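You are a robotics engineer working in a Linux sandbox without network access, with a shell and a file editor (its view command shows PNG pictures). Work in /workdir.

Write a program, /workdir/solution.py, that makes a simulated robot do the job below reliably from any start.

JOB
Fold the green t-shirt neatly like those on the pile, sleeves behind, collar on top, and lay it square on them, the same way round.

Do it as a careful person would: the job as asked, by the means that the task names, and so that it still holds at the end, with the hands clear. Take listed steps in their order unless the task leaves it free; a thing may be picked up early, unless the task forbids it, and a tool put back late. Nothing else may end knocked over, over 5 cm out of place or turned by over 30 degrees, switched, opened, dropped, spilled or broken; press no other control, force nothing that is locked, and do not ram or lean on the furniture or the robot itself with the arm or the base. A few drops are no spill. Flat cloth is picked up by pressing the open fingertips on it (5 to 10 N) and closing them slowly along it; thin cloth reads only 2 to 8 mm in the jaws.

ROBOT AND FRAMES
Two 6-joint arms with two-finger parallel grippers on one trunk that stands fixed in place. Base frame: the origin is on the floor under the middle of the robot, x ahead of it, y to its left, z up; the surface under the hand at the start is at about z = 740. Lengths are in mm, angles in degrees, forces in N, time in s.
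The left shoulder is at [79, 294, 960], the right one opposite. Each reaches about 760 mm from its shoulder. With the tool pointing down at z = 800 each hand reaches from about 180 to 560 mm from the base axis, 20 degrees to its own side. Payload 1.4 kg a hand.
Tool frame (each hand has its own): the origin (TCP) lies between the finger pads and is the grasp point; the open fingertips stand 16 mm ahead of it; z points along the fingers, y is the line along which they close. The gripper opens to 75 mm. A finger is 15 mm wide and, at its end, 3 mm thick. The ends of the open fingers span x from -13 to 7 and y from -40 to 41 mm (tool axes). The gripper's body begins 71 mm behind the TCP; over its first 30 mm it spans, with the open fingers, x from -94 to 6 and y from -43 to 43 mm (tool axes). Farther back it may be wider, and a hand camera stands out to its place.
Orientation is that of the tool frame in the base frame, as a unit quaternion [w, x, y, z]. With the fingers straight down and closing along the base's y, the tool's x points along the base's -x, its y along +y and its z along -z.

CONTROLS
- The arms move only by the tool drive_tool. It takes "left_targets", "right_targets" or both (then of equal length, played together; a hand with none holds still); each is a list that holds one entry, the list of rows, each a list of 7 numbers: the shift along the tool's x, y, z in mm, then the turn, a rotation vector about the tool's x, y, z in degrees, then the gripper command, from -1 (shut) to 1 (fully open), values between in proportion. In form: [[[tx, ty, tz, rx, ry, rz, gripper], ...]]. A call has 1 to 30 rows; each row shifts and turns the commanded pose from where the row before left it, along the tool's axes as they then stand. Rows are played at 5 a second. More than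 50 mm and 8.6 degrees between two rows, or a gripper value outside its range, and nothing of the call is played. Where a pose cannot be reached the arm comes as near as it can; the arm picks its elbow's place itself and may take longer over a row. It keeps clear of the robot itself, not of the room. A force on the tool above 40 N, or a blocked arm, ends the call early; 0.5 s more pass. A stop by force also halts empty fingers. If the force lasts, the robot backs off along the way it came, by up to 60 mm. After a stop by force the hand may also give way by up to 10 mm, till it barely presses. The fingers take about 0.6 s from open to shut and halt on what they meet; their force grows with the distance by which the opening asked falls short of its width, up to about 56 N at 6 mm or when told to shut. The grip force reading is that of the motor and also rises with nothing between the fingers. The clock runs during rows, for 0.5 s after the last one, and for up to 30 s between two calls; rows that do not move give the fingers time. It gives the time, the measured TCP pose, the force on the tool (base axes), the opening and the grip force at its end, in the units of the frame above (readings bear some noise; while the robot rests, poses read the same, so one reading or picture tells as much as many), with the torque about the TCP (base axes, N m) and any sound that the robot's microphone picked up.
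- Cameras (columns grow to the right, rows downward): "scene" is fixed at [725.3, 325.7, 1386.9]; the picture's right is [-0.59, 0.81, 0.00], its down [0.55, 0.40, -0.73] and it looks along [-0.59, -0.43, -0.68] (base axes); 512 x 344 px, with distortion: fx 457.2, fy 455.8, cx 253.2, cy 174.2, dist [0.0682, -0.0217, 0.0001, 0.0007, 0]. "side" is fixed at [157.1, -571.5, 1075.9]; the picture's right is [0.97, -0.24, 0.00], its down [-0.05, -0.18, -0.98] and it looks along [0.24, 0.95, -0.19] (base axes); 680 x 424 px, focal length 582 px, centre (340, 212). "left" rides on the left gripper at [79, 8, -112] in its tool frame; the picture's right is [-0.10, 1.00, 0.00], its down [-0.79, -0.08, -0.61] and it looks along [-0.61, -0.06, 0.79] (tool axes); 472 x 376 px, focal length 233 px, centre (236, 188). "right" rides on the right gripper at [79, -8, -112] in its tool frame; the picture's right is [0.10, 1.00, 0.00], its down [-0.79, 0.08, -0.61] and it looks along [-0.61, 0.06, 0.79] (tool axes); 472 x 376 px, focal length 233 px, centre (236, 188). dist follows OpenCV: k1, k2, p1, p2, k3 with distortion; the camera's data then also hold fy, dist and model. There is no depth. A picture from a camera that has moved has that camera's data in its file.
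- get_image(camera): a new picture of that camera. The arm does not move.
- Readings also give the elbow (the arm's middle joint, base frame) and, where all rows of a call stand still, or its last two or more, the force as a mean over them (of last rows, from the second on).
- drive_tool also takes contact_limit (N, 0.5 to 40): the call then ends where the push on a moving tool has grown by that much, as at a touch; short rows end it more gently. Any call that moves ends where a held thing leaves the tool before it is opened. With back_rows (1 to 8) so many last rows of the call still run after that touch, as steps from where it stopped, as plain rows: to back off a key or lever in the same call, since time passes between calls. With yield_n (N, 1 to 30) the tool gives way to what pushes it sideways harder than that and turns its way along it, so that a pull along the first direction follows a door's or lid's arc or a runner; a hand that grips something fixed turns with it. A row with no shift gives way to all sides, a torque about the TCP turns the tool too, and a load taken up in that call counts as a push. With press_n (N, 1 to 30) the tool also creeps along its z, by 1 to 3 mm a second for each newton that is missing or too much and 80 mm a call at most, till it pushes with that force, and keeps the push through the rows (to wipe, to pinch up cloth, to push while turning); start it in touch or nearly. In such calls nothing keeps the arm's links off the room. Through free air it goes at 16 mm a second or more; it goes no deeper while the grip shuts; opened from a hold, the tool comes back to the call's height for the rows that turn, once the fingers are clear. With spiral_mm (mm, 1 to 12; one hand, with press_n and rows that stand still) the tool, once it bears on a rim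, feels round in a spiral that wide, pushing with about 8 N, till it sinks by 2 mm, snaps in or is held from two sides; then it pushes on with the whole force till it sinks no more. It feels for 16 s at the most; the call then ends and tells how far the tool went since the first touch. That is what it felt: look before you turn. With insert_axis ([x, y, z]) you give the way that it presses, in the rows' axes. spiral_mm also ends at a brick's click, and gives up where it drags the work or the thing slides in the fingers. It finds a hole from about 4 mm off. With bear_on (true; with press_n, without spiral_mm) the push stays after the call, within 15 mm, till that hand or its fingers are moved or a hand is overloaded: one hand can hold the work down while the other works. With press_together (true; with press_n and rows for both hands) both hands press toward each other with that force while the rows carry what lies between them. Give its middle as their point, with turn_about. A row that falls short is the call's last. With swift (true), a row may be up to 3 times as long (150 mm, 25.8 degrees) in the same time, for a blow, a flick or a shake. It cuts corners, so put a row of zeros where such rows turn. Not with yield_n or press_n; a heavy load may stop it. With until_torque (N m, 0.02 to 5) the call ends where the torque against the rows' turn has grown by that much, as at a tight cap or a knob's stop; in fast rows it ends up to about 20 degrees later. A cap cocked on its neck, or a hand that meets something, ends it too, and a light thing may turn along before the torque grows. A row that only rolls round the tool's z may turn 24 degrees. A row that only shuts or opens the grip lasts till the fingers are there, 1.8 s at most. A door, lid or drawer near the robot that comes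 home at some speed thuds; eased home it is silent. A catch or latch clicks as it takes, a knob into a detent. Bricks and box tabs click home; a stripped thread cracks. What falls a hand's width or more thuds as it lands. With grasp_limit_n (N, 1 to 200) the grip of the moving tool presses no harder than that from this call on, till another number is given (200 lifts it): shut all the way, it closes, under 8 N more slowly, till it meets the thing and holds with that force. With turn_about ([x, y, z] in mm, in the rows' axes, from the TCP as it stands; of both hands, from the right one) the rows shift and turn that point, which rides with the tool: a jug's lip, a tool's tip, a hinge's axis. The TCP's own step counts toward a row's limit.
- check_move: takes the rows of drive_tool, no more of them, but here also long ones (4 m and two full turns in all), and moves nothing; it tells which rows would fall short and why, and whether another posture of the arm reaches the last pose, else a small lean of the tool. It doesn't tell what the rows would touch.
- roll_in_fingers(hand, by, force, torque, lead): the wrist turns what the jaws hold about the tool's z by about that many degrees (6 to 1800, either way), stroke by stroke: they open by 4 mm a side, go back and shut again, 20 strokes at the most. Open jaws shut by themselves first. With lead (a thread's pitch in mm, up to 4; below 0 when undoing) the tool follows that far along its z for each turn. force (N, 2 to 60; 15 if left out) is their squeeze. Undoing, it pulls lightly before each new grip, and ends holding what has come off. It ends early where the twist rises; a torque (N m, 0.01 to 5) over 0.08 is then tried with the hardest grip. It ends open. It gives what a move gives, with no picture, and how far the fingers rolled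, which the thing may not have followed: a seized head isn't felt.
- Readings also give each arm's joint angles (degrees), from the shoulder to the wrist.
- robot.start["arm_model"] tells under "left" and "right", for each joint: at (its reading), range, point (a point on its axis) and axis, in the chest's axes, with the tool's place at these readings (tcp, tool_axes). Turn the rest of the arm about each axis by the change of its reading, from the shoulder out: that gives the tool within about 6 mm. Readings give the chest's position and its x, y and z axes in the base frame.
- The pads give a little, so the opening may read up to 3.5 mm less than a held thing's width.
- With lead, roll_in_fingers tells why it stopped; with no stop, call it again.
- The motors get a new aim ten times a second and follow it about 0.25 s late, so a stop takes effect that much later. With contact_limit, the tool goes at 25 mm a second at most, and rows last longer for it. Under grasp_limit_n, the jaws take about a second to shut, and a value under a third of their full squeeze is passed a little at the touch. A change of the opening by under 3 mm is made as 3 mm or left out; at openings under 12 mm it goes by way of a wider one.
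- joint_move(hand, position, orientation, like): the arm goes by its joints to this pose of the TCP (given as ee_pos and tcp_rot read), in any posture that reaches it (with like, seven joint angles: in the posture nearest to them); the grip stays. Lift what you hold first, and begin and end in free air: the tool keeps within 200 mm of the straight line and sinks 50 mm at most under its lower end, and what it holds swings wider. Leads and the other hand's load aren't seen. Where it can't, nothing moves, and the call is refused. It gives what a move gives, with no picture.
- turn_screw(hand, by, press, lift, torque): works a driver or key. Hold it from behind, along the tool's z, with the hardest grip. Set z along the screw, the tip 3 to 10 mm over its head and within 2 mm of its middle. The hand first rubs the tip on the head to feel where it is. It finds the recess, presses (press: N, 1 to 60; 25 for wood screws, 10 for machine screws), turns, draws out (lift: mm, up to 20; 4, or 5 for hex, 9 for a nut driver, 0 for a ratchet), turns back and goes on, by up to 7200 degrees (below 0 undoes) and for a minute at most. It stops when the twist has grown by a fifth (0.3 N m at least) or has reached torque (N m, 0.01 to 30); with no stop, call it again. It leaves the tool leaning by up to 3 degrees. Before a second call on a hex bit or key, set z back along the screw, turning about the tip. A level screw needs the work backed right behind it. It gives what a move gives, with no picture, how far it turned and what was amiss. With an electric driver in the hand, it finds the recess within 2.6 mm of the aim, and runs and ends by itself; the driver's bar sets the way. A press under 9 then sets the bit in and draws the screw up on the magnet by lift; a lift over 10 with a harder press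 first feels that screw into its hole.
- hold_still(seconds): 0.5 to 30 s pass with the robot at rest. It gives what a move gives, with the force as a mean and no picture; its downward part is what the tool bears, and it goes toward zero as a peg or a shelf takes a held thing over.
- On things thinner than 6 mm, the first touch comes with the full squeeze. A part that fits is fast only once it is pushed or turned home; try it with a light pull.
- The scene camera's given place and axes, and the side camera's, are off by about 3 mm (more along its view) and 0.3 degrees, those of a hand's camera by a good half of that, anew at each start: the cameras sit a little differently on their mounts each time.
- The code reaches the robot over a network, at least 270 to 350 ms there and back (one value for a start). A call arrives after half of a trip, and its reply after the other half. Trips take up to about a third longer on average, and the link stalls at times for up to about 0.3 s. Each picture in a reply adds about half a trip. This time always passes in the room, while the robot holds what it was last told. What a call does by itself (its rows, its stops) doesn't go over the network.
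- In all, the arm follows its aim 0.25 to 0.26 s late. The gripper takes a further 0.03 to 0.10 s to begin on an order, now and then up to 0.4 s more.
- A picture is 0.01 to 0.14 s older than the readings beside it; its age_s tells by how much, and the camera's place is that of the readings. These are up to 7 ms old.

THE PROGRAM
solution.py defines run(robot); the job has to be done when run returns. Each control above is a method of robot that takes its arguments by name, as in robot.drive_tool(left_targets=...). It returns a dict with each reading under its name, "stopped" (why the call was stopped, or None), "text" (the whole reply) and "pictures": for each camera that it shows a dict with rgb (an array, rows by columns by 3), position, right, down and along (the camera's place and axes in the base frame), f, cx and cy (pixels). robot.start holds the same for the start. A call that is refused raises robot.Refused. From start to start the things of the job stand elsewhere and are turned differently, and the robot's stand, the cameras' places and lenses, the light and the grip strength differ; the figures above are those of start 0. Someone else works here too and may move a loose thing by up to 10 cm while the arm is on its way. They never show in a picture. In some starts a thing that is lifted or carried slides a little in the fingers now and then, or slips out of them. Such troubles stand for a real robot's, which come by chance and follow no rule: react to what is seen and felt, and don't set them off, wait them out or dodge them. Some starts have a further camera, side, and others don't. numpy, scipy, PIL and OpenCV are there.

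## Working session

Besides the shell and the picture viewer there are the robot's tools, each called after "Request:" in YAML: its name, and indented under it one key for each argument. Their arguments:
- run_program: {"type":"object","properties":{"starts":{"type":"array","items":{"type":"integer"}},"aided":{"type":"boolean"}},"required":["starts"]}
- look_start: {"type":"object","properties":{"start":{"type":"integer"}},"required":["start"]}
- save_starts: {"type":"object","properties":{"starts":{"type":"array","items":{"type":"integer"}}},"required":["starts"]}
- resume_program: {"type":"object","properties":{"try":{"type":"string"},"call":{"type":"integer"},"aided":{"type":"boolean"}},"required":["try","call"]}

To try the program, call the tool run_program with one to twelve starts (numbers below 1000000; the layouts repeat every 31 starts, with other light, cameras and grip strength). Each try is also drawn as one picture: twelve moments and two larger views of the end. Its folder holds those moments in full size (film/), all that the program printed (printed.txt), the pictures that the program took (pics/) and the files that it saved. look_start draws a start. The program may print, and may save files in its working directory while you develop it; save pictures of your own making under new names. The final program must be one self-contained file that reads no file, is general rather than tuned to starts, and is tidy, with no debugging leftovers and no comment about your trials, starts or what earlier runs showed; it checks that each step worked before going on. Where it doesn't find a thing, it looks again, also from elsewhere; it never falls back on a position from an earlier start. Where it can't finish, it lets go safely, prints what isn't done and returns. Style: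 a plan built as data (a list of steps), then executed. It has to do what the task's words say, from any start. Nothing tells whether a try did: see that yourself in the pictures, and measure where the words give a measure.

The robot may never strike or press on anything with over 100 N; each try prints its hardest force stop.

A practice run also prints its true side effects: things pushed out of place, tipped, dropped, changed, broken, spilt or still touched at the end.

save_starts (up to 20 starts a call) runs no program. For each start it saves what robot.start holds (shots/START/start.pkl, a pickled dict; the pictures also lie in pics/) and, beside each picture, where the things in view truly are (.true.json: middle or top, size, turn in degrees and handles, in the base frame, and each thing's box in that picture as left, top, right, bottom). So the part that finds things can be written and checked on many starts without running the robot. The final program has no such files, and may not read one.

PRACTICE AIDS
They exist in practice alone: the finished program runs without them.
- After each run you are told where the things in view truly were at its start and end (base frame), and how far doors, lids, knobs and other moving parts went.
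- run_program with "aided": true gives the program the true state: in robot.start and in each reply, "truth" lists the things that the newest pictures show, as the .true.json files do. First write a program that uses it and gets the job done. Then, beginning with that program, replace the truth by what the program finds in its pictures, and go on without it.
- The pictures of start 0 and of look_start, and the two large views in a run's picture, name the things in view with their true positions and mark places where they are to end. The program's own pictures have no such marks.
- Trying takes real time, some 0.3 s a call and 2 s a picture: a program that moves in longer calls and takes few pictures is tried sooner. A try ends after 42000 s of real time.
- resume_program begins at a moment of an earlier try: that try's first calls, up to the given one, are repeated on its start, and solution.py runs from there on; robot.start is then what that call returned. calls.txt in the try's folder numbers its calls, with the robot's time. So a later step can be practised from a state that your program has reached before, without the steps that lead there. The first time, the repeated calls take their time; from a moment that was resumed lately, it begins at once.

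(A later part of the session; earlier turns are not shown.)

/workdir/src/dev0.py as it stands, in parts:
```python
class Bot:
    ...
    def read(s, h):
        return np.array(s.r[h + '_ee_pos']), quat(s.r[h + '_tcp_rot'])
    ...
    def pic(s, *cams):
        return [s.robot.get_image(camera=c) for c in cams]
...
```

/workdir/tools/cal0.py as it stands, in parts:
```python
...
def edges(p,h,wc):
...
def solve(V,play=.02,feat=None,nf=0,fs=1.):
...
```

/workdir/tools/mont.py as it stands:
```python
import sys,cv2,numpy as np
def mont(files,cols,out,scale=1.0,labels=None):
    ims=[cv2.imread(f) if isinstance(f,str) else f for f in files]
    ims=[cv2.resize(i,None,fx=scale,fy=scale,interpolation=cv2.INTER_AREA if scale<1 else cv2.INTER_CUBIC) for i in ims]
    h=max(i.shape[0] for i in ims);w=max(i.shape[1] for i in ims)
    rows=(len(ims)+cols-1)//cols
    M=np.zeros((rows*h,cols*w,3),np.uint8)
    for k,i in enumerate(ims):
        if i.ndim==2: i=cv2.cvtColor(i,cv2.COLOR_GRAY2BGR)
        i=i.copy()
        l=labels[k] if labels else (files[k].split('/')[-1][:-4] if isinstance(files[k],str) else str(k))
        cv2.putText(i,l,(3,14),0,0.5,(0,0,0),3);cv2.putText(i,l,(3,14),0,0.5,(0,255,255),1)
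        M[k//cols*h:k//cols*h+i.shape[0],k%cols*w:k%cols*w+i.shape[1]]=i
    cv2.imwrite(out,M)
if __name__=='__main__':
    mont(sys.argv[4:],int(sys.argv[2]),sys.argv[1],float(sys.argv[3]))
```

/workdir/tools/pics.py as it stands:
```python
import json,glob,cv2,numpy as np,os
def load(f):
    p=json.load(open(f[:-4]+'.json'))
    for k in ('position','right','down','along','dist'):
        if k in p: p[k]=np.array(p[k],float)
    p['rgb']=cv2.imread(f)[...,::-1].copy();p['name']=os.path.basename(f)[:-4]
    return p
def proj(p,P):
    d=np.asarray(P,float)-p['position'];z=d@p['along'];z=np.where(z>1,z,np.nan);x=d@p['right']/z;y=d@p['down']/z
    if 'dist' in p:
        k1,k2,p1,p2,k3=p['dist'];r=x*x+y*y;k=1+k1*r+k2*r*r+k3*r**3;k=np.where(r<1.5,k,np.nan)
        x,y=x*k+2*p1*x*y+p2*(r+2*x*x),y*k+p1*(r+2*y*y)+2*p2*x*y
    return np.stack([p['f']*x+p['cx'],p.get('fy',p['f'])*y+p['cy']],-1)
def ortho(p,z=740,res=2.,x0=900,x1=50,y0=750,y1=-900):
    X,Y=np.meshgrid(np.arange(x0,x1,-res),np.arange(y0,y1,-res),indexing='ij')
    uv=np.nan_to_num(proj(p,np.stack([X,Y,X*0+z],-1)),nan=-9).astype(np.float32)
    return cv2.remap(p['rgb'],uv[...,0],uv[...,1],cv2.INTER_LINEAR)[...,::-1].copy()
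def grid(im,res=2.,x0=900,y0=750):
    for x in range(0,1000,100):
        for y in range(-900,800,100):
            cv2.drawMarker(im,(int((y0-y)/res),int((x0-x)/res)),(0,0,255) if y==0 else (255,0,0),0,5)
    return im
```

```bash
cd /workdir
mkdir -p exp; cat > src/a_kin.py <<'E'
import numpy as np
import cv2
from scipy import ndimage as ndi
from scipy.spatial.transform import Rotation as Rot

# ---------------------------------------------------------------- the robot's geometry

HANDS = ("left", "right")
SIGN = {"left": 1.0, "right": -1.0}
LOW = np.array([-148., -88., 2., -88., 2., -118.])
HIGH = np.array([173., 118., 175., 88., 178., 118.])
WRIST_TO_TCP = np.array([44., 0., 166.3])
TIP = 16.                        # the fingertips stand this far ahead of the TCP
TABLE_Z = 740.
STAND = (170., 800., 430.)       # the robot's own stand: front, underside, half width
UP = np.array([0., 0., 1.])


def unit(v):
    v = np.asarray(v, float)
    return v / max(np.linalg.norm(v), 1e-9)


def heading(v):
    return float(np.degrees(np.arctan2(v[1], v[0])))


def compass(deg):
    return np.array([np.cos(np.radians(deg)), np.sin(np.radians(deg))])


def wrap(deg, period=360.):
    return (deg + period / 2) % period - period / 2


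def quat(q):
    return Rot.from_quat([q[1], q[2], q[3], q[0]]).as_matrix()


def turn(axis, deg):
    x, y, z = unit(axis)
    K = np.array([[0, -z, y], [z, 0, -x], [-y, x, 0]])
    a = np.radians(deg)
    return np.eye(3) + np.sin(a) * K + (1 - np.cos(a)) * K @ K


def rotvec(R):
    return Rot.from_matrix(R).as_rotvec(degrees=True)


def tool(yaw=0., lean=0., toward=None):
    """Fingers down, turned by yaw about the vertical, then with the tips leant toward a heading."""
    c, s = compass(yaw if toward is None else toward)
    return turn([s, -c, 0], lean) @ turn(UP, yaw) @ np.diag([-1., 1., -1.])


def shoulder(hand):
    return np.array([60., 300. * SIGN[hand], 960.])


def fk(hand, q):
    s = SIGN[hand]
    a2, a3, a4 = np.radians(np.cumsum(q[1:4]))
    r = 20 + 264 * np.sin(a2) + 245 * np.sin(a3) - 60 * np.cos(a3) + 74 * np.sin(a4)
    h = 264 * np.cos(a2) + 245 * np.cos(a3) + 60 * np.sin(a3) + 74 * np.cos(a4)
    Z = turn(UP, -s * q[0])
    R = Z @ turn([0, 1, 0], np.degrees(a4)) @ turn([1, 0, 0], -s * (q[4] - 90)) @ turn(UP, -s * q[5])
    return shoulder(hand) + Z @ [r, 0, h] + R @ WRIST_TO_TCP, R


def ik(hand, p, R):
    """The joint angles for a TCP pose, and how many mm of stretch the arm has to spare there."""
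    s = SIGN[hand]
    w = np.asarray(p, float) - R @ WRIST_TO_TCP - shoulder(hand)
    az = np.arctan2(w[1], w[0])
    rad, lat = np.array([np.cos(az), np.sin(az), 0]), np.array([-np.sin(az), np.cos(az), 0])
    z = R[:, 2]
    a4 = np.arctan2(z @ rad, z[2])
    if a4 < -np.pi / 2:
        a4 += 2 * np.pi
    x0 = np.cos(a4) * rad - np.sin(a4) * UP
    q5 = np.pi / 2 + s * np.arcsin(np.clip(z @ lat, -1, 1))
    q6 = -s * np.arctan2(-R[:, 1] @ x0, R[:, 0] @ x0) if False else -s * np.arctan2(-(R[:, 1] @ x0), R[:, 0] @ x0)
    r, h = np.hypot(w[0], w[1]) - 20 - 74 * np.sin(a4), w[2] - 74 * np.cos(a4)
    d, l1, l2 = np.hypot(r, h), 264., np.hypot(245., 60.)
    e = np.arccos(np.clip((d * d - l1 * l1 - l2 * l2) / (2 * l1 * l2), -1, 1))
    q2 = np.arctan2(r, h) - np.arctan2(l2 * np.sin(e), l1 + l2 * np.cos(e))
    q3 = e + np.arctan2(60., 245.)
    return np.degrees([-s * az, q2, q3, a4 - q2 - q3, q5, q6]), l1 + l2 - d


def sag(hand, q):
    """What gravity adds to the joint readings: the shoulder gives, and the wrist's play is taken up."""
    a2, a3, a4 = np.radians(np.cumsum(q[1:4]))
    out = (264 * np.sin(a2) * 2.7 + (245 * np.sin(a3) - 60 * np.cos(a3)) * 2.1) / 1000
    side = -np.sin(np.radians(q[4] - 90)) * -np.cos(a4) * -1
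    return np.array([0, .42 * out, 0, .25 * np.tanh(6 * np.sin(a4)), -.33 * np.tanh(5 * side), 0])
E
sed -i 's/    q6 = -s \* np.arctan2(-R\[:, 1\] @ x0.*/    q6 = -s * np.arctan2(-(R[:, 1] @ x0), R[:, 0] @ x0)/; s/    side = -np.sin(np.radians(q\[4\] - 90)) \* -np.cos(a4) \* -1/    side = -np.sin(np.radians(q[4] - 90)) * np.cos(a4)/' src/a_kin.py
cat > src/c_eyes.py <<'E'


# ---------------------------------------------------------------- pictures

# Outline of the open left gripper in its own camera, as slopes of the rays; the right one is its mirror image.
OWN_FINGERS = (np.array([(172, 160), (178, 178), (177, 300), (238, 298), (240, 270), (308, 265), (297, 150),
                         (322, 175), (395, 225), (432, 275), (385, 340), (385, 400), (115, 400), (115, 335),
                         (66, 275), (110, 230), (152, 192)]) - [236., 188.]) / 233.4


class View:
    """One picture, with its camera's data and its colours measured against the table's wood."""

    def __init__(self, name, pic, wood):
        self.name, self.rgb = name, np.asarray(pic["rgb"])[..., :3]
        self.f = np.array([pic["f"], pic.get("fy", pic["f"])], float)
        self.centre = np.array([pic["cx"], pic["cy"]], float) - .5
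        self.dist = np.asarray(pic.get("dist", np.zeros(5)), float)
        u, _, vt = np.linalg.svd(np.array([pic["right"], pic["down"], pic["along"]], float).T)
        self.told = self.pose = (np.array(pic["position"], float), u @ vt)
        a, b, light = self.chroma()
        woody = (a > .1) & (b < -.2) & (light > 50)
        if name not in wood and woody.sum() > 3000:
            wood[name] = (float(np.median(a[woody])), float(np.median(b[woody])))
        self.wood = wood.get(name, (.25, -.35))

    def chroma(self):
        im = cv2.GaussianBlur(self.rgb.astype(np.float32), (0, 0), .7) + 4
        return np.log(im[..., 0] / im[..., 1]), np.log(im[..., 2] / im[..., 1]), im[..., 1]

    def unblocked(self):
        m = np.zeros(self.rgb.shape[:2], np.uint8)
        if self.name in HANDS:
            cv2.fillPoly(m, [np.int32(OWN_FINGERS * [SIGN[self.name], 1] * self.f + self.centre)], 1)
            m = cv2.dilate(m, np.ones((15, 15), np.uint8))
        return m == 0

    def classes(self):
        """Masks of wood, green cloth and yellow print."""
        a, b, light = self.chroma()
        a, b, free = a - self.wood[0], b - self.wood[1], self.unblocked()
        yellow = (b < -.22) & (a > -.22) & (light > 40) & free
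        wood = (a > -.17) & (b - .7 * a < .2) & (light > 20) & ~yellow & free
        green = (a <= -.17) & (b + 1.1 * a < -.1) & (b < .24) & (light > 14) & ~yellow & free
        return wood, green, yellow

    def rays(self, uv):
        """Unit rays in the camera's frame."""
        if len(uv) == 0:
            return np.zeros((0, 3))
        K = np.array([[self.f[0], 0, self.centre[0]], [0, self.f[1], self.centre[1]], [0, 0, 1]])
        xy = cv2.undistortPoints(np.asarray(uv, float).reshape(-1, 1, 2), K, self.dist)[:, 0]
        d = np.c_[xy, np.ones(len(xy))]
        return d / np.linalg.norm(d, axis=1, keepdims=True)

    def project(self, points):
        d = (points - self.pose[0].astype(points.dtype)) @ self.pose[1].astype(points.dtype)
        z = np.maximum(d[..., 2], 1)
        x, y = d[..., 0] / z, d[..., 1] / z
        r = np.minimum(x * x + y * y, 1.5)
        k1, k2, p1, p2, k3 = map(float, self.dist)
        k = 1 + r * (k1 + r * (k2 + r * k3))
        x, y = x * k + 2 * p1 * x * y + p2 * (r + 2 * x * x), y * k + p1 * (r + 2 * y * y) + 2 * p2 * x * y
        uv = np.stack([x * float(self.f[0]) + float(self.centre[0]), y * float(self.f[1]) + float(self.centre[1])], -1)
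        uv[(d[..., 2] < 20) | (r >= 1.5) & bool(self.dist.any())] = -99
        return uv

    def table_edges(self):
        """Rays to points on the rim of the wood, and to points one pixel outside them."""
        wood, green, yellow = self.classes()
        wood = cv2.morphologyEx(np.uint8(wood), cv2.MORPH_OPEN, np.ones((5, 5), np.uint8))
        n, label, stats, _ = cv2.connectedComponentsWithStats(wood)
        wood = np.isin(label, [i for i in range(1, n) if stats[i, 4] > 1500])
        green = cv2.morphologyEx(np.uint8(green), cv2.MORPH_OPEN, np.ones((4, 4), np.uint8))
        bad = cv2.dilate(green | np.uint8(~self.unblocked()), np.ones((9, 9), np.uint8)) > 0
        bad[:5] = bad[-5:] = bad[:, :5] = bad[:, -5:] = True
        P, N = [np.zeros((0, 2))], [np.zeros((0, 2))]
        for c in cv2.findContours(np.uint8(wood), cv2.RETR_EXTERNAL, cv2.CHAIN_APPROX_NONE)[0]:
            c = c[:, 0]
            ahead, behind = np.roll(c, -6, 0), np.roll(c, 6, 0)
            span = np.linalg.norm(ahead - behind, axis=1)
            k = (np.linalg.norm(ahead + behind - 2 * c, axis=1) < 2.5) & (span > 8) & ~bad[c[:, 1], c[:, 0]]
            k &= np.arange(len(c)) % 6 == 0
            P.append(c[k])
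            N.append((ahead - behind)[k][:, ::-1] * [-1, 1] / span[k, None])
        P, N, steps = np.vstack(P), np.vstack(N), np.arange(-4, 4.01, .25)
        im = cv2.GaussianBlur(self.rgb.astype(np.float32), (0, 0), .7)
        warm = im[..., 0] - im[..., 2] * np.exp(self.wood[0] - self.wood[1] - .46)
        across = P[:, None] + N[:, None] * steps[:, None]
        profile = sum(ndi.map_coordinates(warm, (across + N[:, None, ::-1] * [j, -j]).T[::-1], order=1).T
                      for j in (-2, 0, 2))
        fall = np.clip(-np.gradient(profile, axis=1), 0, None)
        fall = np.clip(fall - .5 * fall.max(1, keepdims=True, initial=0), 0, None) + 1e-9
        P = P + N * ((fall * steps).sum(1) / fall.sum(1))[:, None]
        return self.rays(P), self.rays(P + N)


class Rig:
    """The hidden errors of arms and cameras, found by fitting the table's four edges in many pictures."""

    # near, far, right and left edge and turn of the table; per arm six joints and the camera's mount; scene camera
    PRIOR = np.r_[np.zeros(5), np.tile([0, -.1, 0, 0, 0, 0, 0, 0, 0, 0, 0, 0], 2), np.zeros(6)]
    SPREAD = np.r_[99, 99, 99, 99, .3, np.tile([.25, .5, .6, 2, 2, 4, 1, 1, 1, .12, .12, .12], 2), 2, 2, 2, .2, .2, .2]

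    def __init__(self, start):
        self.x, self.wood, self.mount = self.PRIOR.copy(), {}, {}
        for h in HANDS:
            c, A = View(h, start["pictures"][h], self.wood).told
            R = quat(start[h + "_tcp_rot"])
            self.mount[h] = (R.T @ (c - start[h + "_ee_pos"]), R.T @ A)

    @property
    def table(self):
        return self.x[:4]

    def offsets(self, hand):
        return self.x[5:11] if hand == "left" else self.x[17:23]

    def true_joints(self, hand, q):
        return q + self.offsets(hand) + sag(hand, q)

    def read_joints(self, hand, q):
        q = q - self.offsets(hand)
        return q - sag(hand, q)

    def view(self, name, pic):
        v = View(name, pic, self.wood)
        if name in HANDS:
            R = v.told[1] @ self.mount[name][1].T
            q = ik(name, v.told[0] - R @ self.mount[name][0], R)[0]
            v.joints = q + sag(name, q)
        v.own = {"left": np.r_[5:17], "right": np.r_[17:29]}.get(name, np.r_[29:35])
        v.pose = self.camera(v, self.x[v.own])
        return v

    def camera(self, v, z):
        if v.name not in HANDS:
            return v.told[0] + z[:3], turn(z[3:], np.linalg.norm(z[3:])) @ v.told[1]
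        p, R = fk(v.name, v.joints + z[:6])
        place, axes = self.mount[v.name]
        return p + R @ (place + z[6:9]), R @ turn(z[9:], np.linalg.norm(z[9:])) @ axes

    @staticmethod
    def outside(pose, rays, table):
        """By what angle each ray passes outside each of the table's four edges."""
        Z = turn(UP, table[4])
        at = np.array([[table[0] - 500, 0, 0], [table[1] - 500, 0, 0], [0, table[2], 0], [0, table[3], 0]]) @ Z.T
        along = np.array([Z[:, 1], -Z[:, 1], -Z[:, 0], Z[:, 0]])
        n = np.cross(along, at + [500, 0, TABLE_Z] - pose[0])
        return rays @ pose[1].T @ (n / np.linalg.norm(n, axis=1, keepdims=True)).T

    @staticmethod
    def on_table(pose, rays):
        d = rays @ pose[1].T
        return pose[0][:2] + d[:, :2] * ((TABLE_Z - pose[0][2]) / np.minimum(d[:, 2], -1e-3))[:, None]

    def fit(self, views):
        """Returns the share of rim points that the fit explains."""
        seen = [(v, *v.table_edges()) for v in views]
        seen = [s for s in seen if len(s[1]) > 5]
        if len(seen) < 6:
            return 0.
        at = np.vstack([self.on_table(v.told, d) for v, d, _ in seen])
        out = np.vstack([self.on_table(v.told, e) for v, _, e in seen]) - at
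        out /= np.linalg.norm(out, axis=1, keepdims=True) + 1e-9
        x = self.PRIOR.copy()
        for k, (axis, sign) in enumerate(((0, -1), (0, 1), (1, -1), (1, 1))):
            side = at[(out[:, axis] * sign > .8) & (np.abs(at).max(1) < 1200), axis]
            if len(side) < 10:
                return 0.
            x[k] = side[np.argmax((np.abs(side[:, None] - side) < 30).sum(1))]
        prior = x.copy()
        for scale in (30, 20, 15, 10, 7, 5, 3, 2, 1.5, 1, 1, .7, .7, .7):
            H, g, misses = np.diag(self.SPREAD ** -2.), (x - prior) / self.SPREAD ** 2, []
            for v, d, e in seen:
                used = np.r_[0:5, v.own]
                z = x[used]
                pose = self.camera(v, z[5:])
                r = v.f[0] * self.outside(pose, d, z)
                facing = v.f[0] * self.outside(pose, e, z) - r
                miss = np.abs(r) + 1e3 * (facing < .5 * np.abs(facing).max())
                spot = self.on_table(pose, d)
                passing = spot + (pose[0][:2] - spot) * (STAND[1] - TABLE_Z) / (pose[0][2] - TABLE_Z)
                hidden = (passing[:, 0] < STAND[0] + 8) & (np.abs(passing[:, 1]) < STAND[2] + 20)
                rows, edge = np.arange(len(d)), miss.argmin(1)
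                miss, r = miss[rows, edge], r[rows, edge]
                w = (1 + (miss / scale) ** 2) ** -2 / max(scale, 1) ** 2 * np.where(hidden, .01, 1)
                J = np.array([v.f[0] * self.outside(self.camera(v, z[5:] + dz[5:]), d, z + dz)[rows, edge] - r
                              for dz in np.eye(len(z)) * 1e-3]).T * 1e3
                H[np.ix_(used, used)] += J.T @ (J * w[:, None])
                g[used] += J.T @ (w * r)
                misses.append(miss[~hidden])
            x -= np.linalg.solve(H, g)
        self.x = x
        for v in views:
            v.pose = self.camera(v, x[v.own])
        return float(np.mean(np.concatenate(misses) < 1.))


class TopView:
    """Several pictures laid together on a level plane; rows run toward the robot, columns to its right."""

    CELL, X0, Y0, SHAPE = 2., 1000., 760., (460, 880)

    def __init__(self, views, table, z=TABLE_Z + 3):
        self.views = views
        rows, cols = np.indices(self.SHAPE, dtype=np.float32)
        grid = np.stack([self.X0 - self.CELL * rows, self.Y0 - self.CELL * cols, np.full_like(rows, z)], -1)
        X, Y = grid[..., 0], grid[..., 1]
        self.top = (X > table[0] - 60) & (X < table[1]) & (Y > table[2] - 30) & (Y < table[3] + 30)
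        wood, cloth, total = (np.zeros(self.SHAPE, np.float32) for _ in range(3))
        colour = np.zeros(self.SHAPE + (3,), np.float32)
        for v in views:
            uv = v.project(grid)
            w, g, y = v.classes()
            inner = cv2.distanceTransform(np.pad(np.uint8(v.unblocked()), 1), cv2.DIST_L2, 3)[1:-1, 1:-1]
            layers = np.dstack([w, g | y, np.minimum(inner / 10, 1)]).astype(np.float32)
            layers = cv2.remap(layers, uv, None, cv2.INTER_LINEAR)
            ray = grid - np.float32(v.pose[0])
            far = np.linalg.norm(ray, axis=-1)
            weight = layers[..., 2] * (np.abs(ray[..., 2]) / far) ** 6 * (2.2 * v.f[0] / far) ** 2
            wood += np.float32(weight * layers[..., 0])
            cloth += np.float32(weight * layers[..., 1])
            level = np.median(v.rgb[w], axis=0) if w.sum() > 500 else np.median(v.rgb, axis=(0, 1))
            rgb = cv2.remap(v.rgb, uv, None, cv2.INTER_CUBIC) * np.float32([190, 150, 105] / (level + 1))
            sharp = np.float32(weight ** 6 * (.02 + ndi.maximum_filter(layers[..., :2].sum(-1), 9)) ** 3)
            colour += rgb * sharp[..., None]
            total += sharp
        self.seen = (wood + cloth > .02)
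        self.rgb = np.uint8(np.clip(colour / (total[..., None] + 1e-30), 0, 255))
        mask = np.uint8((cloth > 1.3 * wood) & (cloth > .01) & self.top)
        mask = cv2.morphologyEx(mask, cv2.MORPH_CLOSE, disc(3))
        self.cloth = cv2.morphologyEx(np.uint8(ndi.binary_fill_holes(mask)), cv2.MORPH_OPEN, disc(2)) > 0

    @classmethod
    def cell(cls, xy):
        """Column and row of points."""
        xy = np.asarray(xy, float)
        return np.stack([cls.Y0 - xy[..., 1], cls.X0 - xy[..., 0]], -1) / cls.CELL

    @classmethod
    def place(cls, cells):
        cells = np.asarray(cells, float)
        return np.stack([cls.X0 - cls.CELL * cells[..., 1], cls.Y0 - cls.CELL * cells[..., 0]], -1)


def disc(radius):
    return cv2.getStructuringElement(cv2.MORPH_ELLIPSE, (2 * radius + 1, 2 * radius + 1))
E
cat > tools/lib.py <<'E'
import sys,glob,pickle,json,os,time
sys.path.insert(0,'/workdir/tools')
from pics import load
from mont import mont
for _f in sorted(glob.glob('/workdir/src/[a-z]_*.py')): exec(compile(open(_f).read(),_f,'exec'))
np.set_printoptions(precision=2,suppress=True,linewidth=200)
def start_of(n): return pickle.load(open(f'/workdir/shots/{n%31}/start.pkl','rb'))
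def views_of(rig,fs): return [rig.view(f[:-4].split('_')[-1],load(f)) for f in fs]
E
cat > tools/cal2.py <<'E'
from lib import *
T={0:(508,-434),31:(508,-434),11:(461,-612),19:(379,-349),23:(549,-432),24:(443,-401)}
out=[]
for st in (0,31,11,19,23,24):
    fs=sorted(glob.glob(f'runs/007_start{st}/pics/*.png'))[4:]
    L=[f for f in fs if 'left' in f];R=[f for f in fs if 'right' in f];S=[f for f in fs if 'scene' in f]
    res=[]
    for sub in ([i for i in range(23) if i not in(1,2,16)],[0,3,4,5,7,12,14,22,9,8]):
        rig=Rig(start_of(st));rig.wood.clear();V=views_of(rig,[L[i] for i in sub]+[R[i] for i in sub]+S);t=time.time();ok=rig.fit(V)
        print(st,'%.2f %.1fs'%(ok,time.time()-t),rig.x[:5],np.diff(rig.x[:4])[::2],rig.x[5:11],rig.x[17:23])
        res.append([fk(h,rig.true_joints(h,ik(h,[x,y*SIGN[h],756],tool(0,l))[0]))[0] for h in HANDS for x,y,l in((300,200,0),(680,250,40))])
    print('    tcp diff',(np.array(res[0])-res[1]).round(1).tolist())
    t=time.time();tv=TopView([V[i] for i in (1,2,3,6,11,12,13,16)],rig.table);print('    ',time.time()-t)
    im=tv.rgb[...,::-1].copy();cv2.drawContours(im,cv2.findContours(np.uint8(tv.cloth),0,1)[0],-1,(0,0,255),1);cv2.drawMarker(im,np.int32(tv.cell(T[st])),(255,0,0));out.append(im)
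mont(out,2,'v/a.png',1)
E
python3 tools/cal2.py
```

```text
0 0.87 1.5s [ 195.87  891.83 -706.06  589.8    -0.48] [ 695.96 1295.86] [ 0.42 -0.63  0.18 -1.16 -1.17  6.03] [-0.09 -0.43  0.15  0.5   1.53 -0.01]
0 0.90 0.7s [ 196.    892.07 -705.11  590.62   -0.34] [ 696.07 1295.73] [ 0.32 -0.88  0.37 -1.11 -1.17  6.08] [ 0.11 -0.3   0.07  0.43  1.56 -0.03]
    tcp diff [[0.5, -0.6, -0.7], [0.1, -1.0, -1.5], [-0.1, -0.9, 0.4], [-0.0, -2.1, 0.7]]
     0.35436058044433594
31 0.89 1.3s [ 197.02  890.46 -704.04  590.26   -0.38] [ 693.44 1294.31] [ 0.29 -0.67  0.44 -1.22 -1.24  6.08] [-0.07 -0.43  0.2   0.44  1.53  0.27]
31 0.93 0.6s [ 197.7   891.69 -702.64  591.32   -0.21] [ 693.99 1293.96] [ 0.18 -1.14  0.85 -1.28 -1.22  6.09] [ 0.18 -0.26  0.02  0.39  1.55  0.24]
    tcp diff [[0.9, -0.9, -1.1], [0.1, -1.3, -2.5], [-0.6, -1.3, 0.4], [-0.4, -2.7, 0.5]]
     0.30162739753723145
11 0.83 1.3s [ 241.03  937.98 -851.18  451.42    0.27] [ 696.95 1302.6 ] [ 0.23 -0.64  0.4   1.11  1.78  3.71] [-0.28 -0.58  0.88 -0.25 -1.55 -3.45]
11 0.92 0.7s [ 241.18  944.19 -855.91  452.88    0.34] [ 703.01 1308.78] [ 0.13 -0.94  0.12  1.44  1.8   3.68] [-0.21 -0.59  0.45 -0.   -1.6  -3.46]
    tcp diff [[-1.9, 0.1, -2.0], [-1.4, -1.0, -4.2], [-2.0, -1.2, -1.1], [-1.3, -1.0, -2.3]]
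     0.30014896392822266
19 0.88 1.3s [ 146.73  843.03 -645.06  651.02    0.24] [ 696.3  1296.09] [-0.1  -0.42  0.18 -0.39  0.43  3.25] [ 0.18 -0.11 -0.73 -0.48 -1.12 -0.09]
19 0.93 0.7s [ 147.33  845.69 -646.18  650.71    0.19] [ 698.36 1296.89] [-0.03 -0.33  0.03 -0.42  0.39  3.17] [ 0.13 -0.39 -0.51 -0.59 -1.11 -0.14]
    tcp diff [[-0.7, 0.7, 0.1], [-0.5, 0.9, -0.1], [0.1, 0.3, -0.7], [-0.3, 0.5, -1.9]]
     0.31415581703186035
23 0.77 1.3s [ 190.93  886.02 -746.56  554.      0.4 ] [ 695.09 1300.57] [-0.51 -0.28  0.01  0.97 -0.33 -1.86] [ 0.6  -1.44 -1.67 -0.81  0.18  1.22]
23 0.81 0.7s [ 194.07  891.22 -749.55  552.3     0.2 ] [ 697.15 1301.85] [-0.25  0.23 -0.26  0.54 -0.38 -1.87] [ 0.61 -1.58 -1.43 -1.08  0.43  1.45]
    tcp diff [[-1.5, 1.9, 1.9], [-1.0, 3.1, 2.8], [-0.0, 0.5, 0.2], [-0.2, 0.4, -0.5]]
     0.3115832805633545
24 0.88 1.3s [ 141.31  836.9  -649.01  643.97   -0.18] [ 695.59 1292.99] [ 0.54  0.04 -0.68  0.07  0.34  5.67] [-0.77 -0.24 -0.28  2.15 -2.74  2.81]
24 0.94 0.7s [ 140.95  837.88 -646.71  644.88   -0.09] [ 696.93 1291.59] [ 0.44 -0.36 -0.31 -0.01  0.34  5.69] [-0.54 -0.03 -0.18  1.8  -2.8   2.78]
    tcp diff [[0.9, -0.8, -0.9], [0.2, -1.1, -2.0], [0.5, -1.1, 1.3], [0.2, -2.6, 2.0]]
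     0.3166234493255615
```

View /workdir/v/a.png

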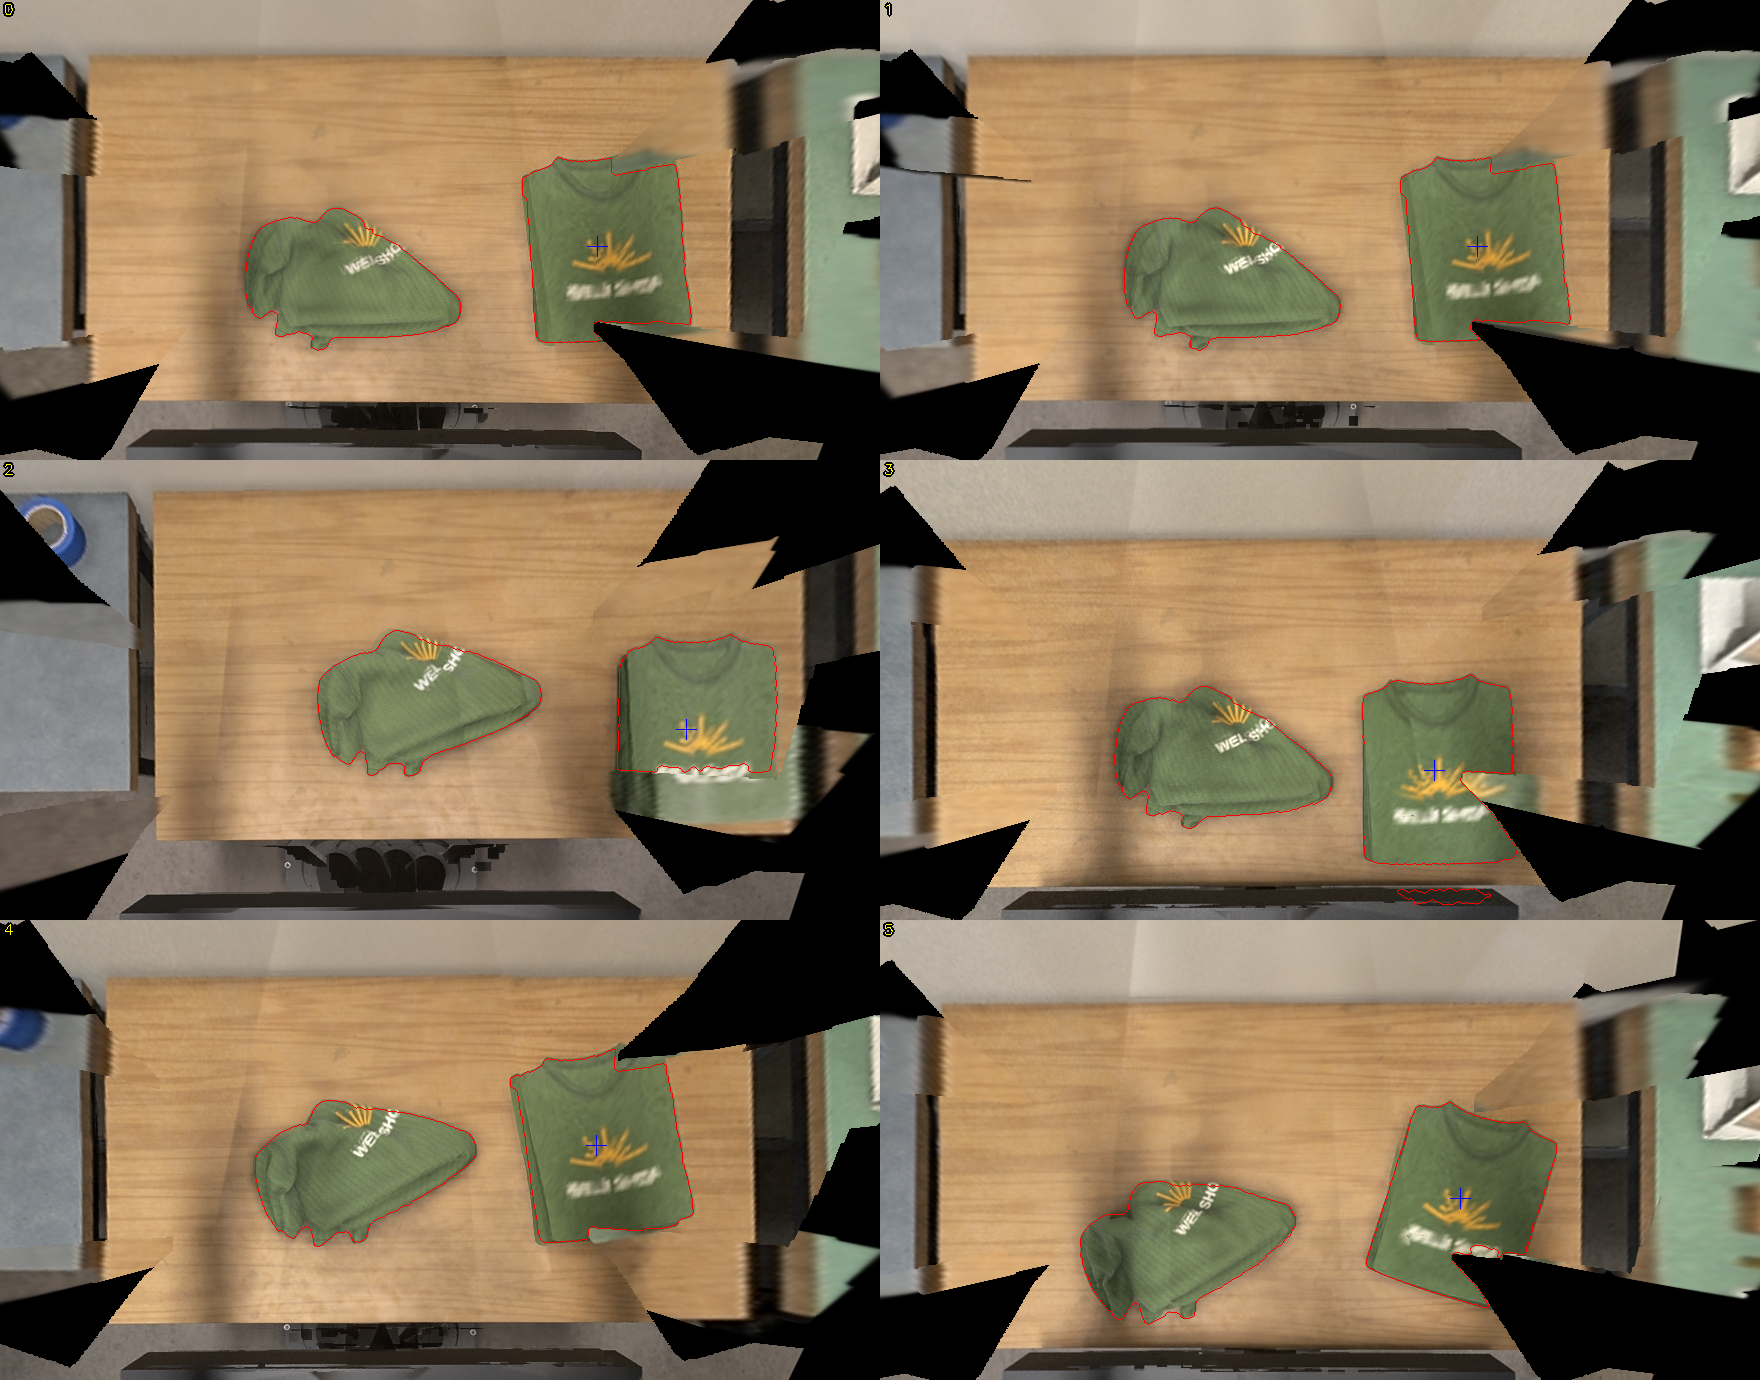

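```bash
cd /workdir; cat > src/d_arms.py <<'E'


# ---------------------------------------------------------------- moving

def slack(hand, p, R):
    """How comfortably the arm takes this pose; below zero it cannot."""
    q, spare = ik(hand, p, R)
    return min(spare / 2, (q - LOW).min(), (HIGH - q).min())


def carrying(hand, p, yaw, least=0.):
    """The most upright tool with this yaw that gets to p."""
    out = heading(np.asarray(p, float) - shoulder(hand))
    tools = [tool(yaw, lean, out) for lean in np.arange(least, 101., 2.5)]
    slacks = np.array([slack(hand, p, R) for R in tools])
    return tools[int(np.argmax(slacks >= min(5., slacks.max())))]


class Arms:
    """Drives both arms in true base coordinates, through the rig's calibration."""

    def __init__(self, robot, rig):
        self.robot, self.rig, self.reply = robot, rig, robot.start
        self.sent = {h: self.read(h) for h in HANDS}
        self.grip = {h: 1. for h in HANDS}

    def read(self, hand):
        return np.array(self.reply[hand + "_ee_pos"], float), quat(self.reply[hand + "_tcp_rot"])

    def true(self, hand, pose):
        return fk(hand, self.rig.true_joints(hand, ik(hand, *pose)[0]))

    def at(self, hand):
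        return self.true(hand, self.read(hand))

    def aim(self, hand):
        return self.true(hand, self.sent[hand])

    def gap(self, hand):
        return float(self.reply[hand + "_finger_gap"])

    def force(self, hand):
        return np.array(self.reply[hand + "_ft_force"], float)

    def command(self, hand, p, R):
        q = self.rig.read_joints(hand, ik(hand, p, R)[0])
        return fk(hand, np.clip(q, LOW + [1, 1, 16, 1, 1, 1], HIGH - 1))

    def play(self, paths, **options):
        """paths: for each hand a list of (commanded place, axes, grip), one a row. False if it ended early."""
        count = max(len(path) for path in paths.values())
        for first in range(0, count, 30):
            rows = {}
            for h, path in paths.items():
                rows[h + "_targets"] = [[]]
                for p, R, g in (path + [path[-1]] * (count - len(path)))[first:first + 30]:
                    p0, R0 = self.sent[h]
                    rows[h + "_targets"][0].append([float(v) for v in (*R0.T @ (p - p0), *rotvec(R0.T @ R), g)])
                    self.sent[h], self.grip[h] = (p, R), g
            self.reply = self.robot.drive_tool(**rows, **options)
            if self.reply["stopped"] or "out of reach" in self.reply["text"]:
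                self.sent.update({h: self.read(h) for h in paths})
                return False
        return True

    def stretch_rows(self, starts, between, step, angle):
        """Cuts a move into as few rows as keep every hand within a row's limits."""
        count = 1
        while True:
            rows = {h: [between(h, (i + 1) / count) for i in range(count)] for h in starts}
            worst = max(max(np.linalg.norm(b[0] - a[0]) / step, np.linalg.norm(rotvec(a[1].T @ b[1])) / angle)
                        for h in starts for a, b in zip([starts[h]] + rows[h], rows[h]))
            if worst <= 1:
                return rows
            count = max(count + 1, int(count * min(worst, 20)))

    def route(self, ways, step=45., angle=8.3):
        """ways: for each hand equally many waypoints (true place, axes, grip or None)."""
        paths = {h: [] for h in ways}
        last = {h: (*self.aim(h), self.grip[h]) for h in ways}
        for k in range(len(next(iter(ways.values())))):
            goal = {h: (np.asarray(w[k][0], float), w[k][1], last[h][2] if w[k][2] is None else w[k][2])
                    for h, w in ways.items()}

            def between(h, t):
                (p0, R0, _), (p1, R1, g) = last[h], goal[h]
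                r = rotvec(R0.T @ R1)
                return (*self.command(h, p0 + t * (p1 - p0), R0 @ turn(r, t * np.linalg.norm(r))), g)

            starts = {h: paths[h][-1] if paths[h] else self.sent[h] for h in ways}
            for h, rows in self.stretch_rows(starts, between, step, angle).items():
                paths[h] += rows
            last = goal
        return paths

    def move(self, ways, step=45., **options):
        return self.play(self.route(ways, step), **options)

    def posture(self, goals, swift=True):
        """Goes by the joints to the given readings, with open fingers."""
        now = {h: ik(h, *self.sent[h])[0] for h in goals}
        rows = self.stretch_rows({h: self.sent[h] for h in goals},
                                 lambda h, t: (*fk(h, now[h] + t * (np.array(goals[h]) - now[h])), 1.),
                                 *((80., 18.) if swift else (48., 8.4)))
        return self.play(rows, swift=swift)

    def look(self, camera):
        return self.rig.view(camera, self.robot.get_image(camera=camera)["pictures"][camera])
E
cat > src/dev.py <<'E'


# ---- development helpers
import os, re, time, json, pickle
np.set_printoptions(precision=1, suppress=True, linewidth=200)
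_log = open('log.txt', 'a')
def log(*a): print(*a, file=_log, flush=True)
def rnd(x): return np.round(np.asarray(x, float)).astype(int).tolist()
_play = Arms.play
def _traced(self, paths, **kw):
    t = time.time(); want = {h: p[-1] for h, p in paths.items()}; ok = _play(self, paths, **kw)
    odd = [l for l in self.reply['text'].split('\n') if not l.startswith(('left_', 'right_', 'chest', 'clock')) and 'joints allow' not in l]
    log('%5.1fs real %3.0f rows %d' % (self.reply['clock'], time.time() - t, max(map(len, paths.values()))), self.reply['stopped'] or '', odd or '',
        *['| %s %s lean %d err %s F %s gap %.1f' % (h[0], rnd(self.at(h)[0]), np.degrees(np.arccos(-self.at(h)[1][2, 2])), rnd(self.read(h)[0] - want[h][0]), rnd(self.force(h)), self.gap(h)) for h in paths])
    return ok
Arms.play = _traced
SURVEY = [[0, 0, 80, 80, 90, 0], [0, 20, 60, 84, 75, -90], [0, 0, 80, 84, 120, -90], [0, 20, 110, 45, 115, -80], [-10, 35, 80, 50, 90, 20], [0, 15, 90, 70, 90, 30],
          [-20, 10, 70, 84, 90, 60], [0, 0, 80, 84, 90, 90], [0, 0, 80, 84, 70, 90], [20, 10, 70, 84, 74, 110]]
LOOKS = [([0, 5, 75, 84, 95, 90], [0, 5, 75, 84, 88, 90]), ([0, 5, 75, 84, 70, 90], [0, 5, 75, 84, 68, 90]), ([18, 10, 70, 84, 72, 108], [18, 10, 70, 84, 72, 108])]
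class Dev:
    def __init__(s, robot, resume=False):
        s.robot = robot; s.n = 0; s.last = None
        m = re.findall(r'start(\d+)', os.getcwd()); s.start = int(m[-1]) if m else -1
        if resume:
            s.rig = pickle.load(open('/workdir/rigs/%d.pkl' % resume[0], 'rb')); r = Rig.__new__(Rig); r.__dict__.update(s.rig); s.rig = r
            s.a = Arms(robot, s.rig); return
        s.rig = Rig(robot.start); s.a = Arms(robot, s.rig); V = []
        for q in SURVEY:
            s.a.posture({h: q for h in HANDS}); V += [s.a.look(h) for h in HANDS]
        V.append(s.a.look('scene'))
        log('fit', s.rig.fit(V), s.rig.x); pickle.dump(s.rig.__dict__, open('rig.pkl', 'wb'))
    def truth(s, cam='scene'):
        for c in (cam, 'right', 'left'):
            for t in s.robot.get_image(camera=c).get('truth', []):
                if t['name'] == 'green t-shirt':
                    log('TRUTH', rnd(t['own_corners']), rnd(t['neck']), t['lies_open'], t['top_z']); s.last = t; return t
    def top(s, tag=''):
        V = []
        for l, r in LOOKS:
            s.a.posture({'left': l, 'right': r}); V += [s.a.look(h) for h in HANDS]
        tv = TopView(V, s.rig.table); t = s.truth('left'); im = tv.rgb[..., ::-1].copy()
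        pickle.dump(dict(rgb=tv.rgb, cloth=tv.cloth, truth=t, table=s.rig.table), open('top%02d.pkl' % s.n, 'wb'))
        if t:
            for p, n in zip(t['own_corners'] + [t['neck']], ('H1', 'H2', 'S1', 'S2', 'N')):
                c = np.int32(tv.cell(p[:2])); cv2.circle(im, c, 2, (0, 0, 255), -1); cv2.putText(im, n, c + 4, 0, .4, (255, 0, 0))
        cv2.imwrite('top%02d%s.png' % (s.n, tag), im); s.n += 1
        return tv, t
    def snap(s, *cams):
        for c in cams or ('scene', 'side'):
            try: s.robot.get_image(camera=c)
            except Exception: pass
    def grasp_tool(s, h, xy, yaw):
        """closing direction level, as near to yaw as the reach allows"""
        best = None
        for y in yaw + np.r_[0, np.repeat(np.arange(5, 91, 5), 2) * np.tile([1, -1], 18)]:
            for y2 in (wrap(y), wrap(y + 180)):
                for lean in (0, 10, 20, 25, 30, 35, 40, 45, -10, -20, -30):
                    R = tool(y2, lean)
                    if min(slack(h, [*xy, z], R) for z in (745, 800)) > 3:
                        cost = abs(y - yaw) + .5 * abs(lean) + .1 * abs(ik(h, [*xy, 760], R)[0][5])
                        if best is None or cost < best[0]: best = (cost, y2, lean)
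                        break
        return best[1:]
    def pinch(s, T, depth=14, open_=1., z=TABLE_Z, pics=True):
        P = {}; s.yaw = getattr(s, 'yaw', {})
        for h, (xy, yaw) in T.items():
            y, lean = s.grasp_tool(h, xy, yaw); R = tool(y, lean); s.yaw[h] = y
            P[h] = (np.array([*xy, z]) - TIP * R[:, 2], R); log('pinch', h, rnd(xy), 'yaw', y, 'lean', lean)
        s.a.play(s.a.route({h: [(p + UP * 110, carrying(h, p + UP * 110, s.yaw[h]), open_)] for h, (p, R) in P.items()}, 75, 16), swift=True)
        s.a.move({h: [(p + UP * 50, R, open_), (p + UP * 10, R, open_), (p - UP * depth, R, open_), (p - UP * depth, R, open_)] for h, (p, R) in P.items()})
        if pics: s.snap(*T)
        s.a.move({h: [(p - UP * depth, R, g) for g in np.linspace(open_, -1, 7)[1:]] for h, (p, R) in P.items()})
        if pics: s.snap(*T)
    def carry(s, W, step=45., grip=None):
        """W: hand -> list of (x,y,z[,yaw[,least]])"""
        ways = {}
        for h, pts in W.items():
            ways[h] = []
            for w in pts:
                if len(w) > 3: s.yaw[h] = w[3]
                ways[h].append((w[:3], carrying(h, w[:3], s.yaw[h], *w[4:]), grip))
        return s.a.move(ways, step)
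    def release(s, hands, up=70, g=-.2):
        s.a.move({h: [(*s.a.aim(h), g)] * 2 + [(s.a.aim(h)[0] + UP * up, s.a.aim(h)[1], g)] for h in hands})
E
cat > tools/build.sh <<'E'
#!/bin/bash
# build.sh exp/file.py : development build
cd /workdir; cat src/[a-z]_*.py src/dev.py "$1" > solution.py; python3 -m py_compile solution.py
E
chmod +x tools/build.sh
cat > exp/e1.py <<'E'
def run(robot):
    d=Dev(robot);v=d.start//31;print(os.getcwd(),v);a=d.a
    t=d.truth();H1,H2,S1,S2=[np.array(p[:2]) for p in t['own_corners']]
    def stretch(z,D0,x=420,yc=80):
        for D in range(D0,D0+300,40):
            d.carry({'left':[(x,yc+D/2,z)],'right':[(x,yc-D/2,z)]})
            if a.force('right')[1]-a.force('left')[1]>14: break
        D=np.linalg.norm(a.at('left')[0]-a.at('right')[0]);log('D',D);return D
    if v in (0,1,2):
        d.pinch({'left':(S2+[-10,5],0)})
        d.carry({'left':[(420,275,800),(420,400,830)]})
        t=d.truth();H1,H2,S1,S2=[np.array(p[:2]) for p in t['own_corners']]
        d.pinch({'right':(H1+[18,-8],-30) if v<2 else (S1+[10,0],0)})
        d.carry({'left':[(420,400,880),(420,280,1000,0)],'right':[(*a.aim('right')[0][:2],830),(420,-120,1000,0)]})
        d.snap();D=stretch(1000,440)-5;d.snap();d.truth()
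        path=[(400,1150),(360,1330)]
        d.carry({h:[(x,80+SIGN[h]*D/2,z) for x,z in path] for h in HANDS});d.snap('scene','side','left','right');d.truth()
        path=[(300,1330),(380,1200),(500,1050),(600,900),(690,780)] if v==0 else [(560,1310),(640,1200),(520,1050),(400,900),(260,780)]
        d.carry({h:[(x,80+SIGN[h]*D/2,z) for x,z in path] for h in HANDS});d.snap()
        d.release(HANDS);d.top()
    if v in (3,4):
        d.pinch({'left':(S2+[-10,5],0) if v==3 else (H1+[18,-8],-30)})
        d.carry({'left':[(420,250,900),(400,100,1150),(380,20,1330)]});d.snap();d.truth()
        d.carry({'left':[(400,120,1250),(420,250,1100),(420,400,900),(420,560,780)]});d.snap()
        d.release(['left']);d.top()
E
tools/build.sh exp/e1.py
```

```text
(no output)
```

Request:
run_program:
  starts: [0,31,62,93,124]
  aided: true

```text
start 0: the simulator could not run this start; take another

start 31: the program did not end by itself; ended at 40 s after 39 calls; force stops 0; side effects: shop tee is still touched; picture: runs/008_start31/film.png
truly, at the start (base frame, mm): green t-shirt middle [424.0, 78.0, 761.0], its own corners (two of the hem, then the upper outer ends) [[334.0, 193.0, 741.0], [448.0, 83.0, 745.0], [302.0, 122.0, 744.0], [417.0, 260.0, 741.0]], the middle of its top edge [537.0, 116.0, 741.0], 24% lying open
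truly, at the end (base frame, mm): green t-shirt middle [419.0, 180.0, 769.0], its own corners (two of the hem, then the upper outer ends) [[338.0, 276.0, 741.0], [450.0, 158.0, 745.0], [304.0, 202.0, 744.0], [427.0, 402.0, 819.0]], the middle of its top edge [535.0, 172.0, 741.0], 23% lying open
/workdir/runs/008_start31 1

start 62: the simulator could not run this start; take another

start 93: the program ran to its end; ended at 63 s after 55 calls; force stops 0; side effects: none; picture: runs/008_start93/film.png
truly, at the start (base frame, mm): green t-shirt middle [424.0, 78.0, 761.0], its own corners (two of the hem, then the upper outer ends) [[334.0, 194.0, 741.0], [448.0, 84.0, 745.0], [302.0, 122.0, 744.0], [417.0, 260.0, 741.0]], the middle of its top edge [537.0, 116.0, 741.0], 24% lying open
truly, at the end (base frame, mm): green t-shirt middle [432.0, 263.0, 758.0], its own corners (two of the hem, then the upper outer ends) [[414.0, 315.0, 743.0], [402.0, 112.0, 754.0], [417.0, 184.0, 741.0], [426.0, 577.0, 756.0]], the middle of its top edge [473.0, 331.0, 743.0], 30% lying open
/workdir/runs/008_start93 3

start 124: the program ran to its end; ended at 58 s after 55 calls; force stops 0; side effects: none; picture: runs/008_start124/film.png
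truly, at the start (base frame, mm): green t-shirt middle [424.0, 78.0, 761.0], its own corners (two of the hem, then the upper outer ends) [[334.0, 193.0, 741.0], [448.0, 83.0, 745.0], [302.0, 122.0, 744.0], [417.0, 260.0, 741.0]], the middle of its top edge [537.0, 116.0, 741.0], 24% lying open
truly, at the end (base frame, mm): green t-shirt middle [447.0, 339.0, 761.0], its own corners (two of the hem, then the upper outer ends) [[417.0, 593.0, 742.0], [462.0, 262.0, 741.0], [403.0, 81.0, 741.0], [450.0, 425.0, 741.0]], the middle of its top edge [502.0, 266.0, 742.0], 25% lying open
/workdir/runs/008_start124 4
```

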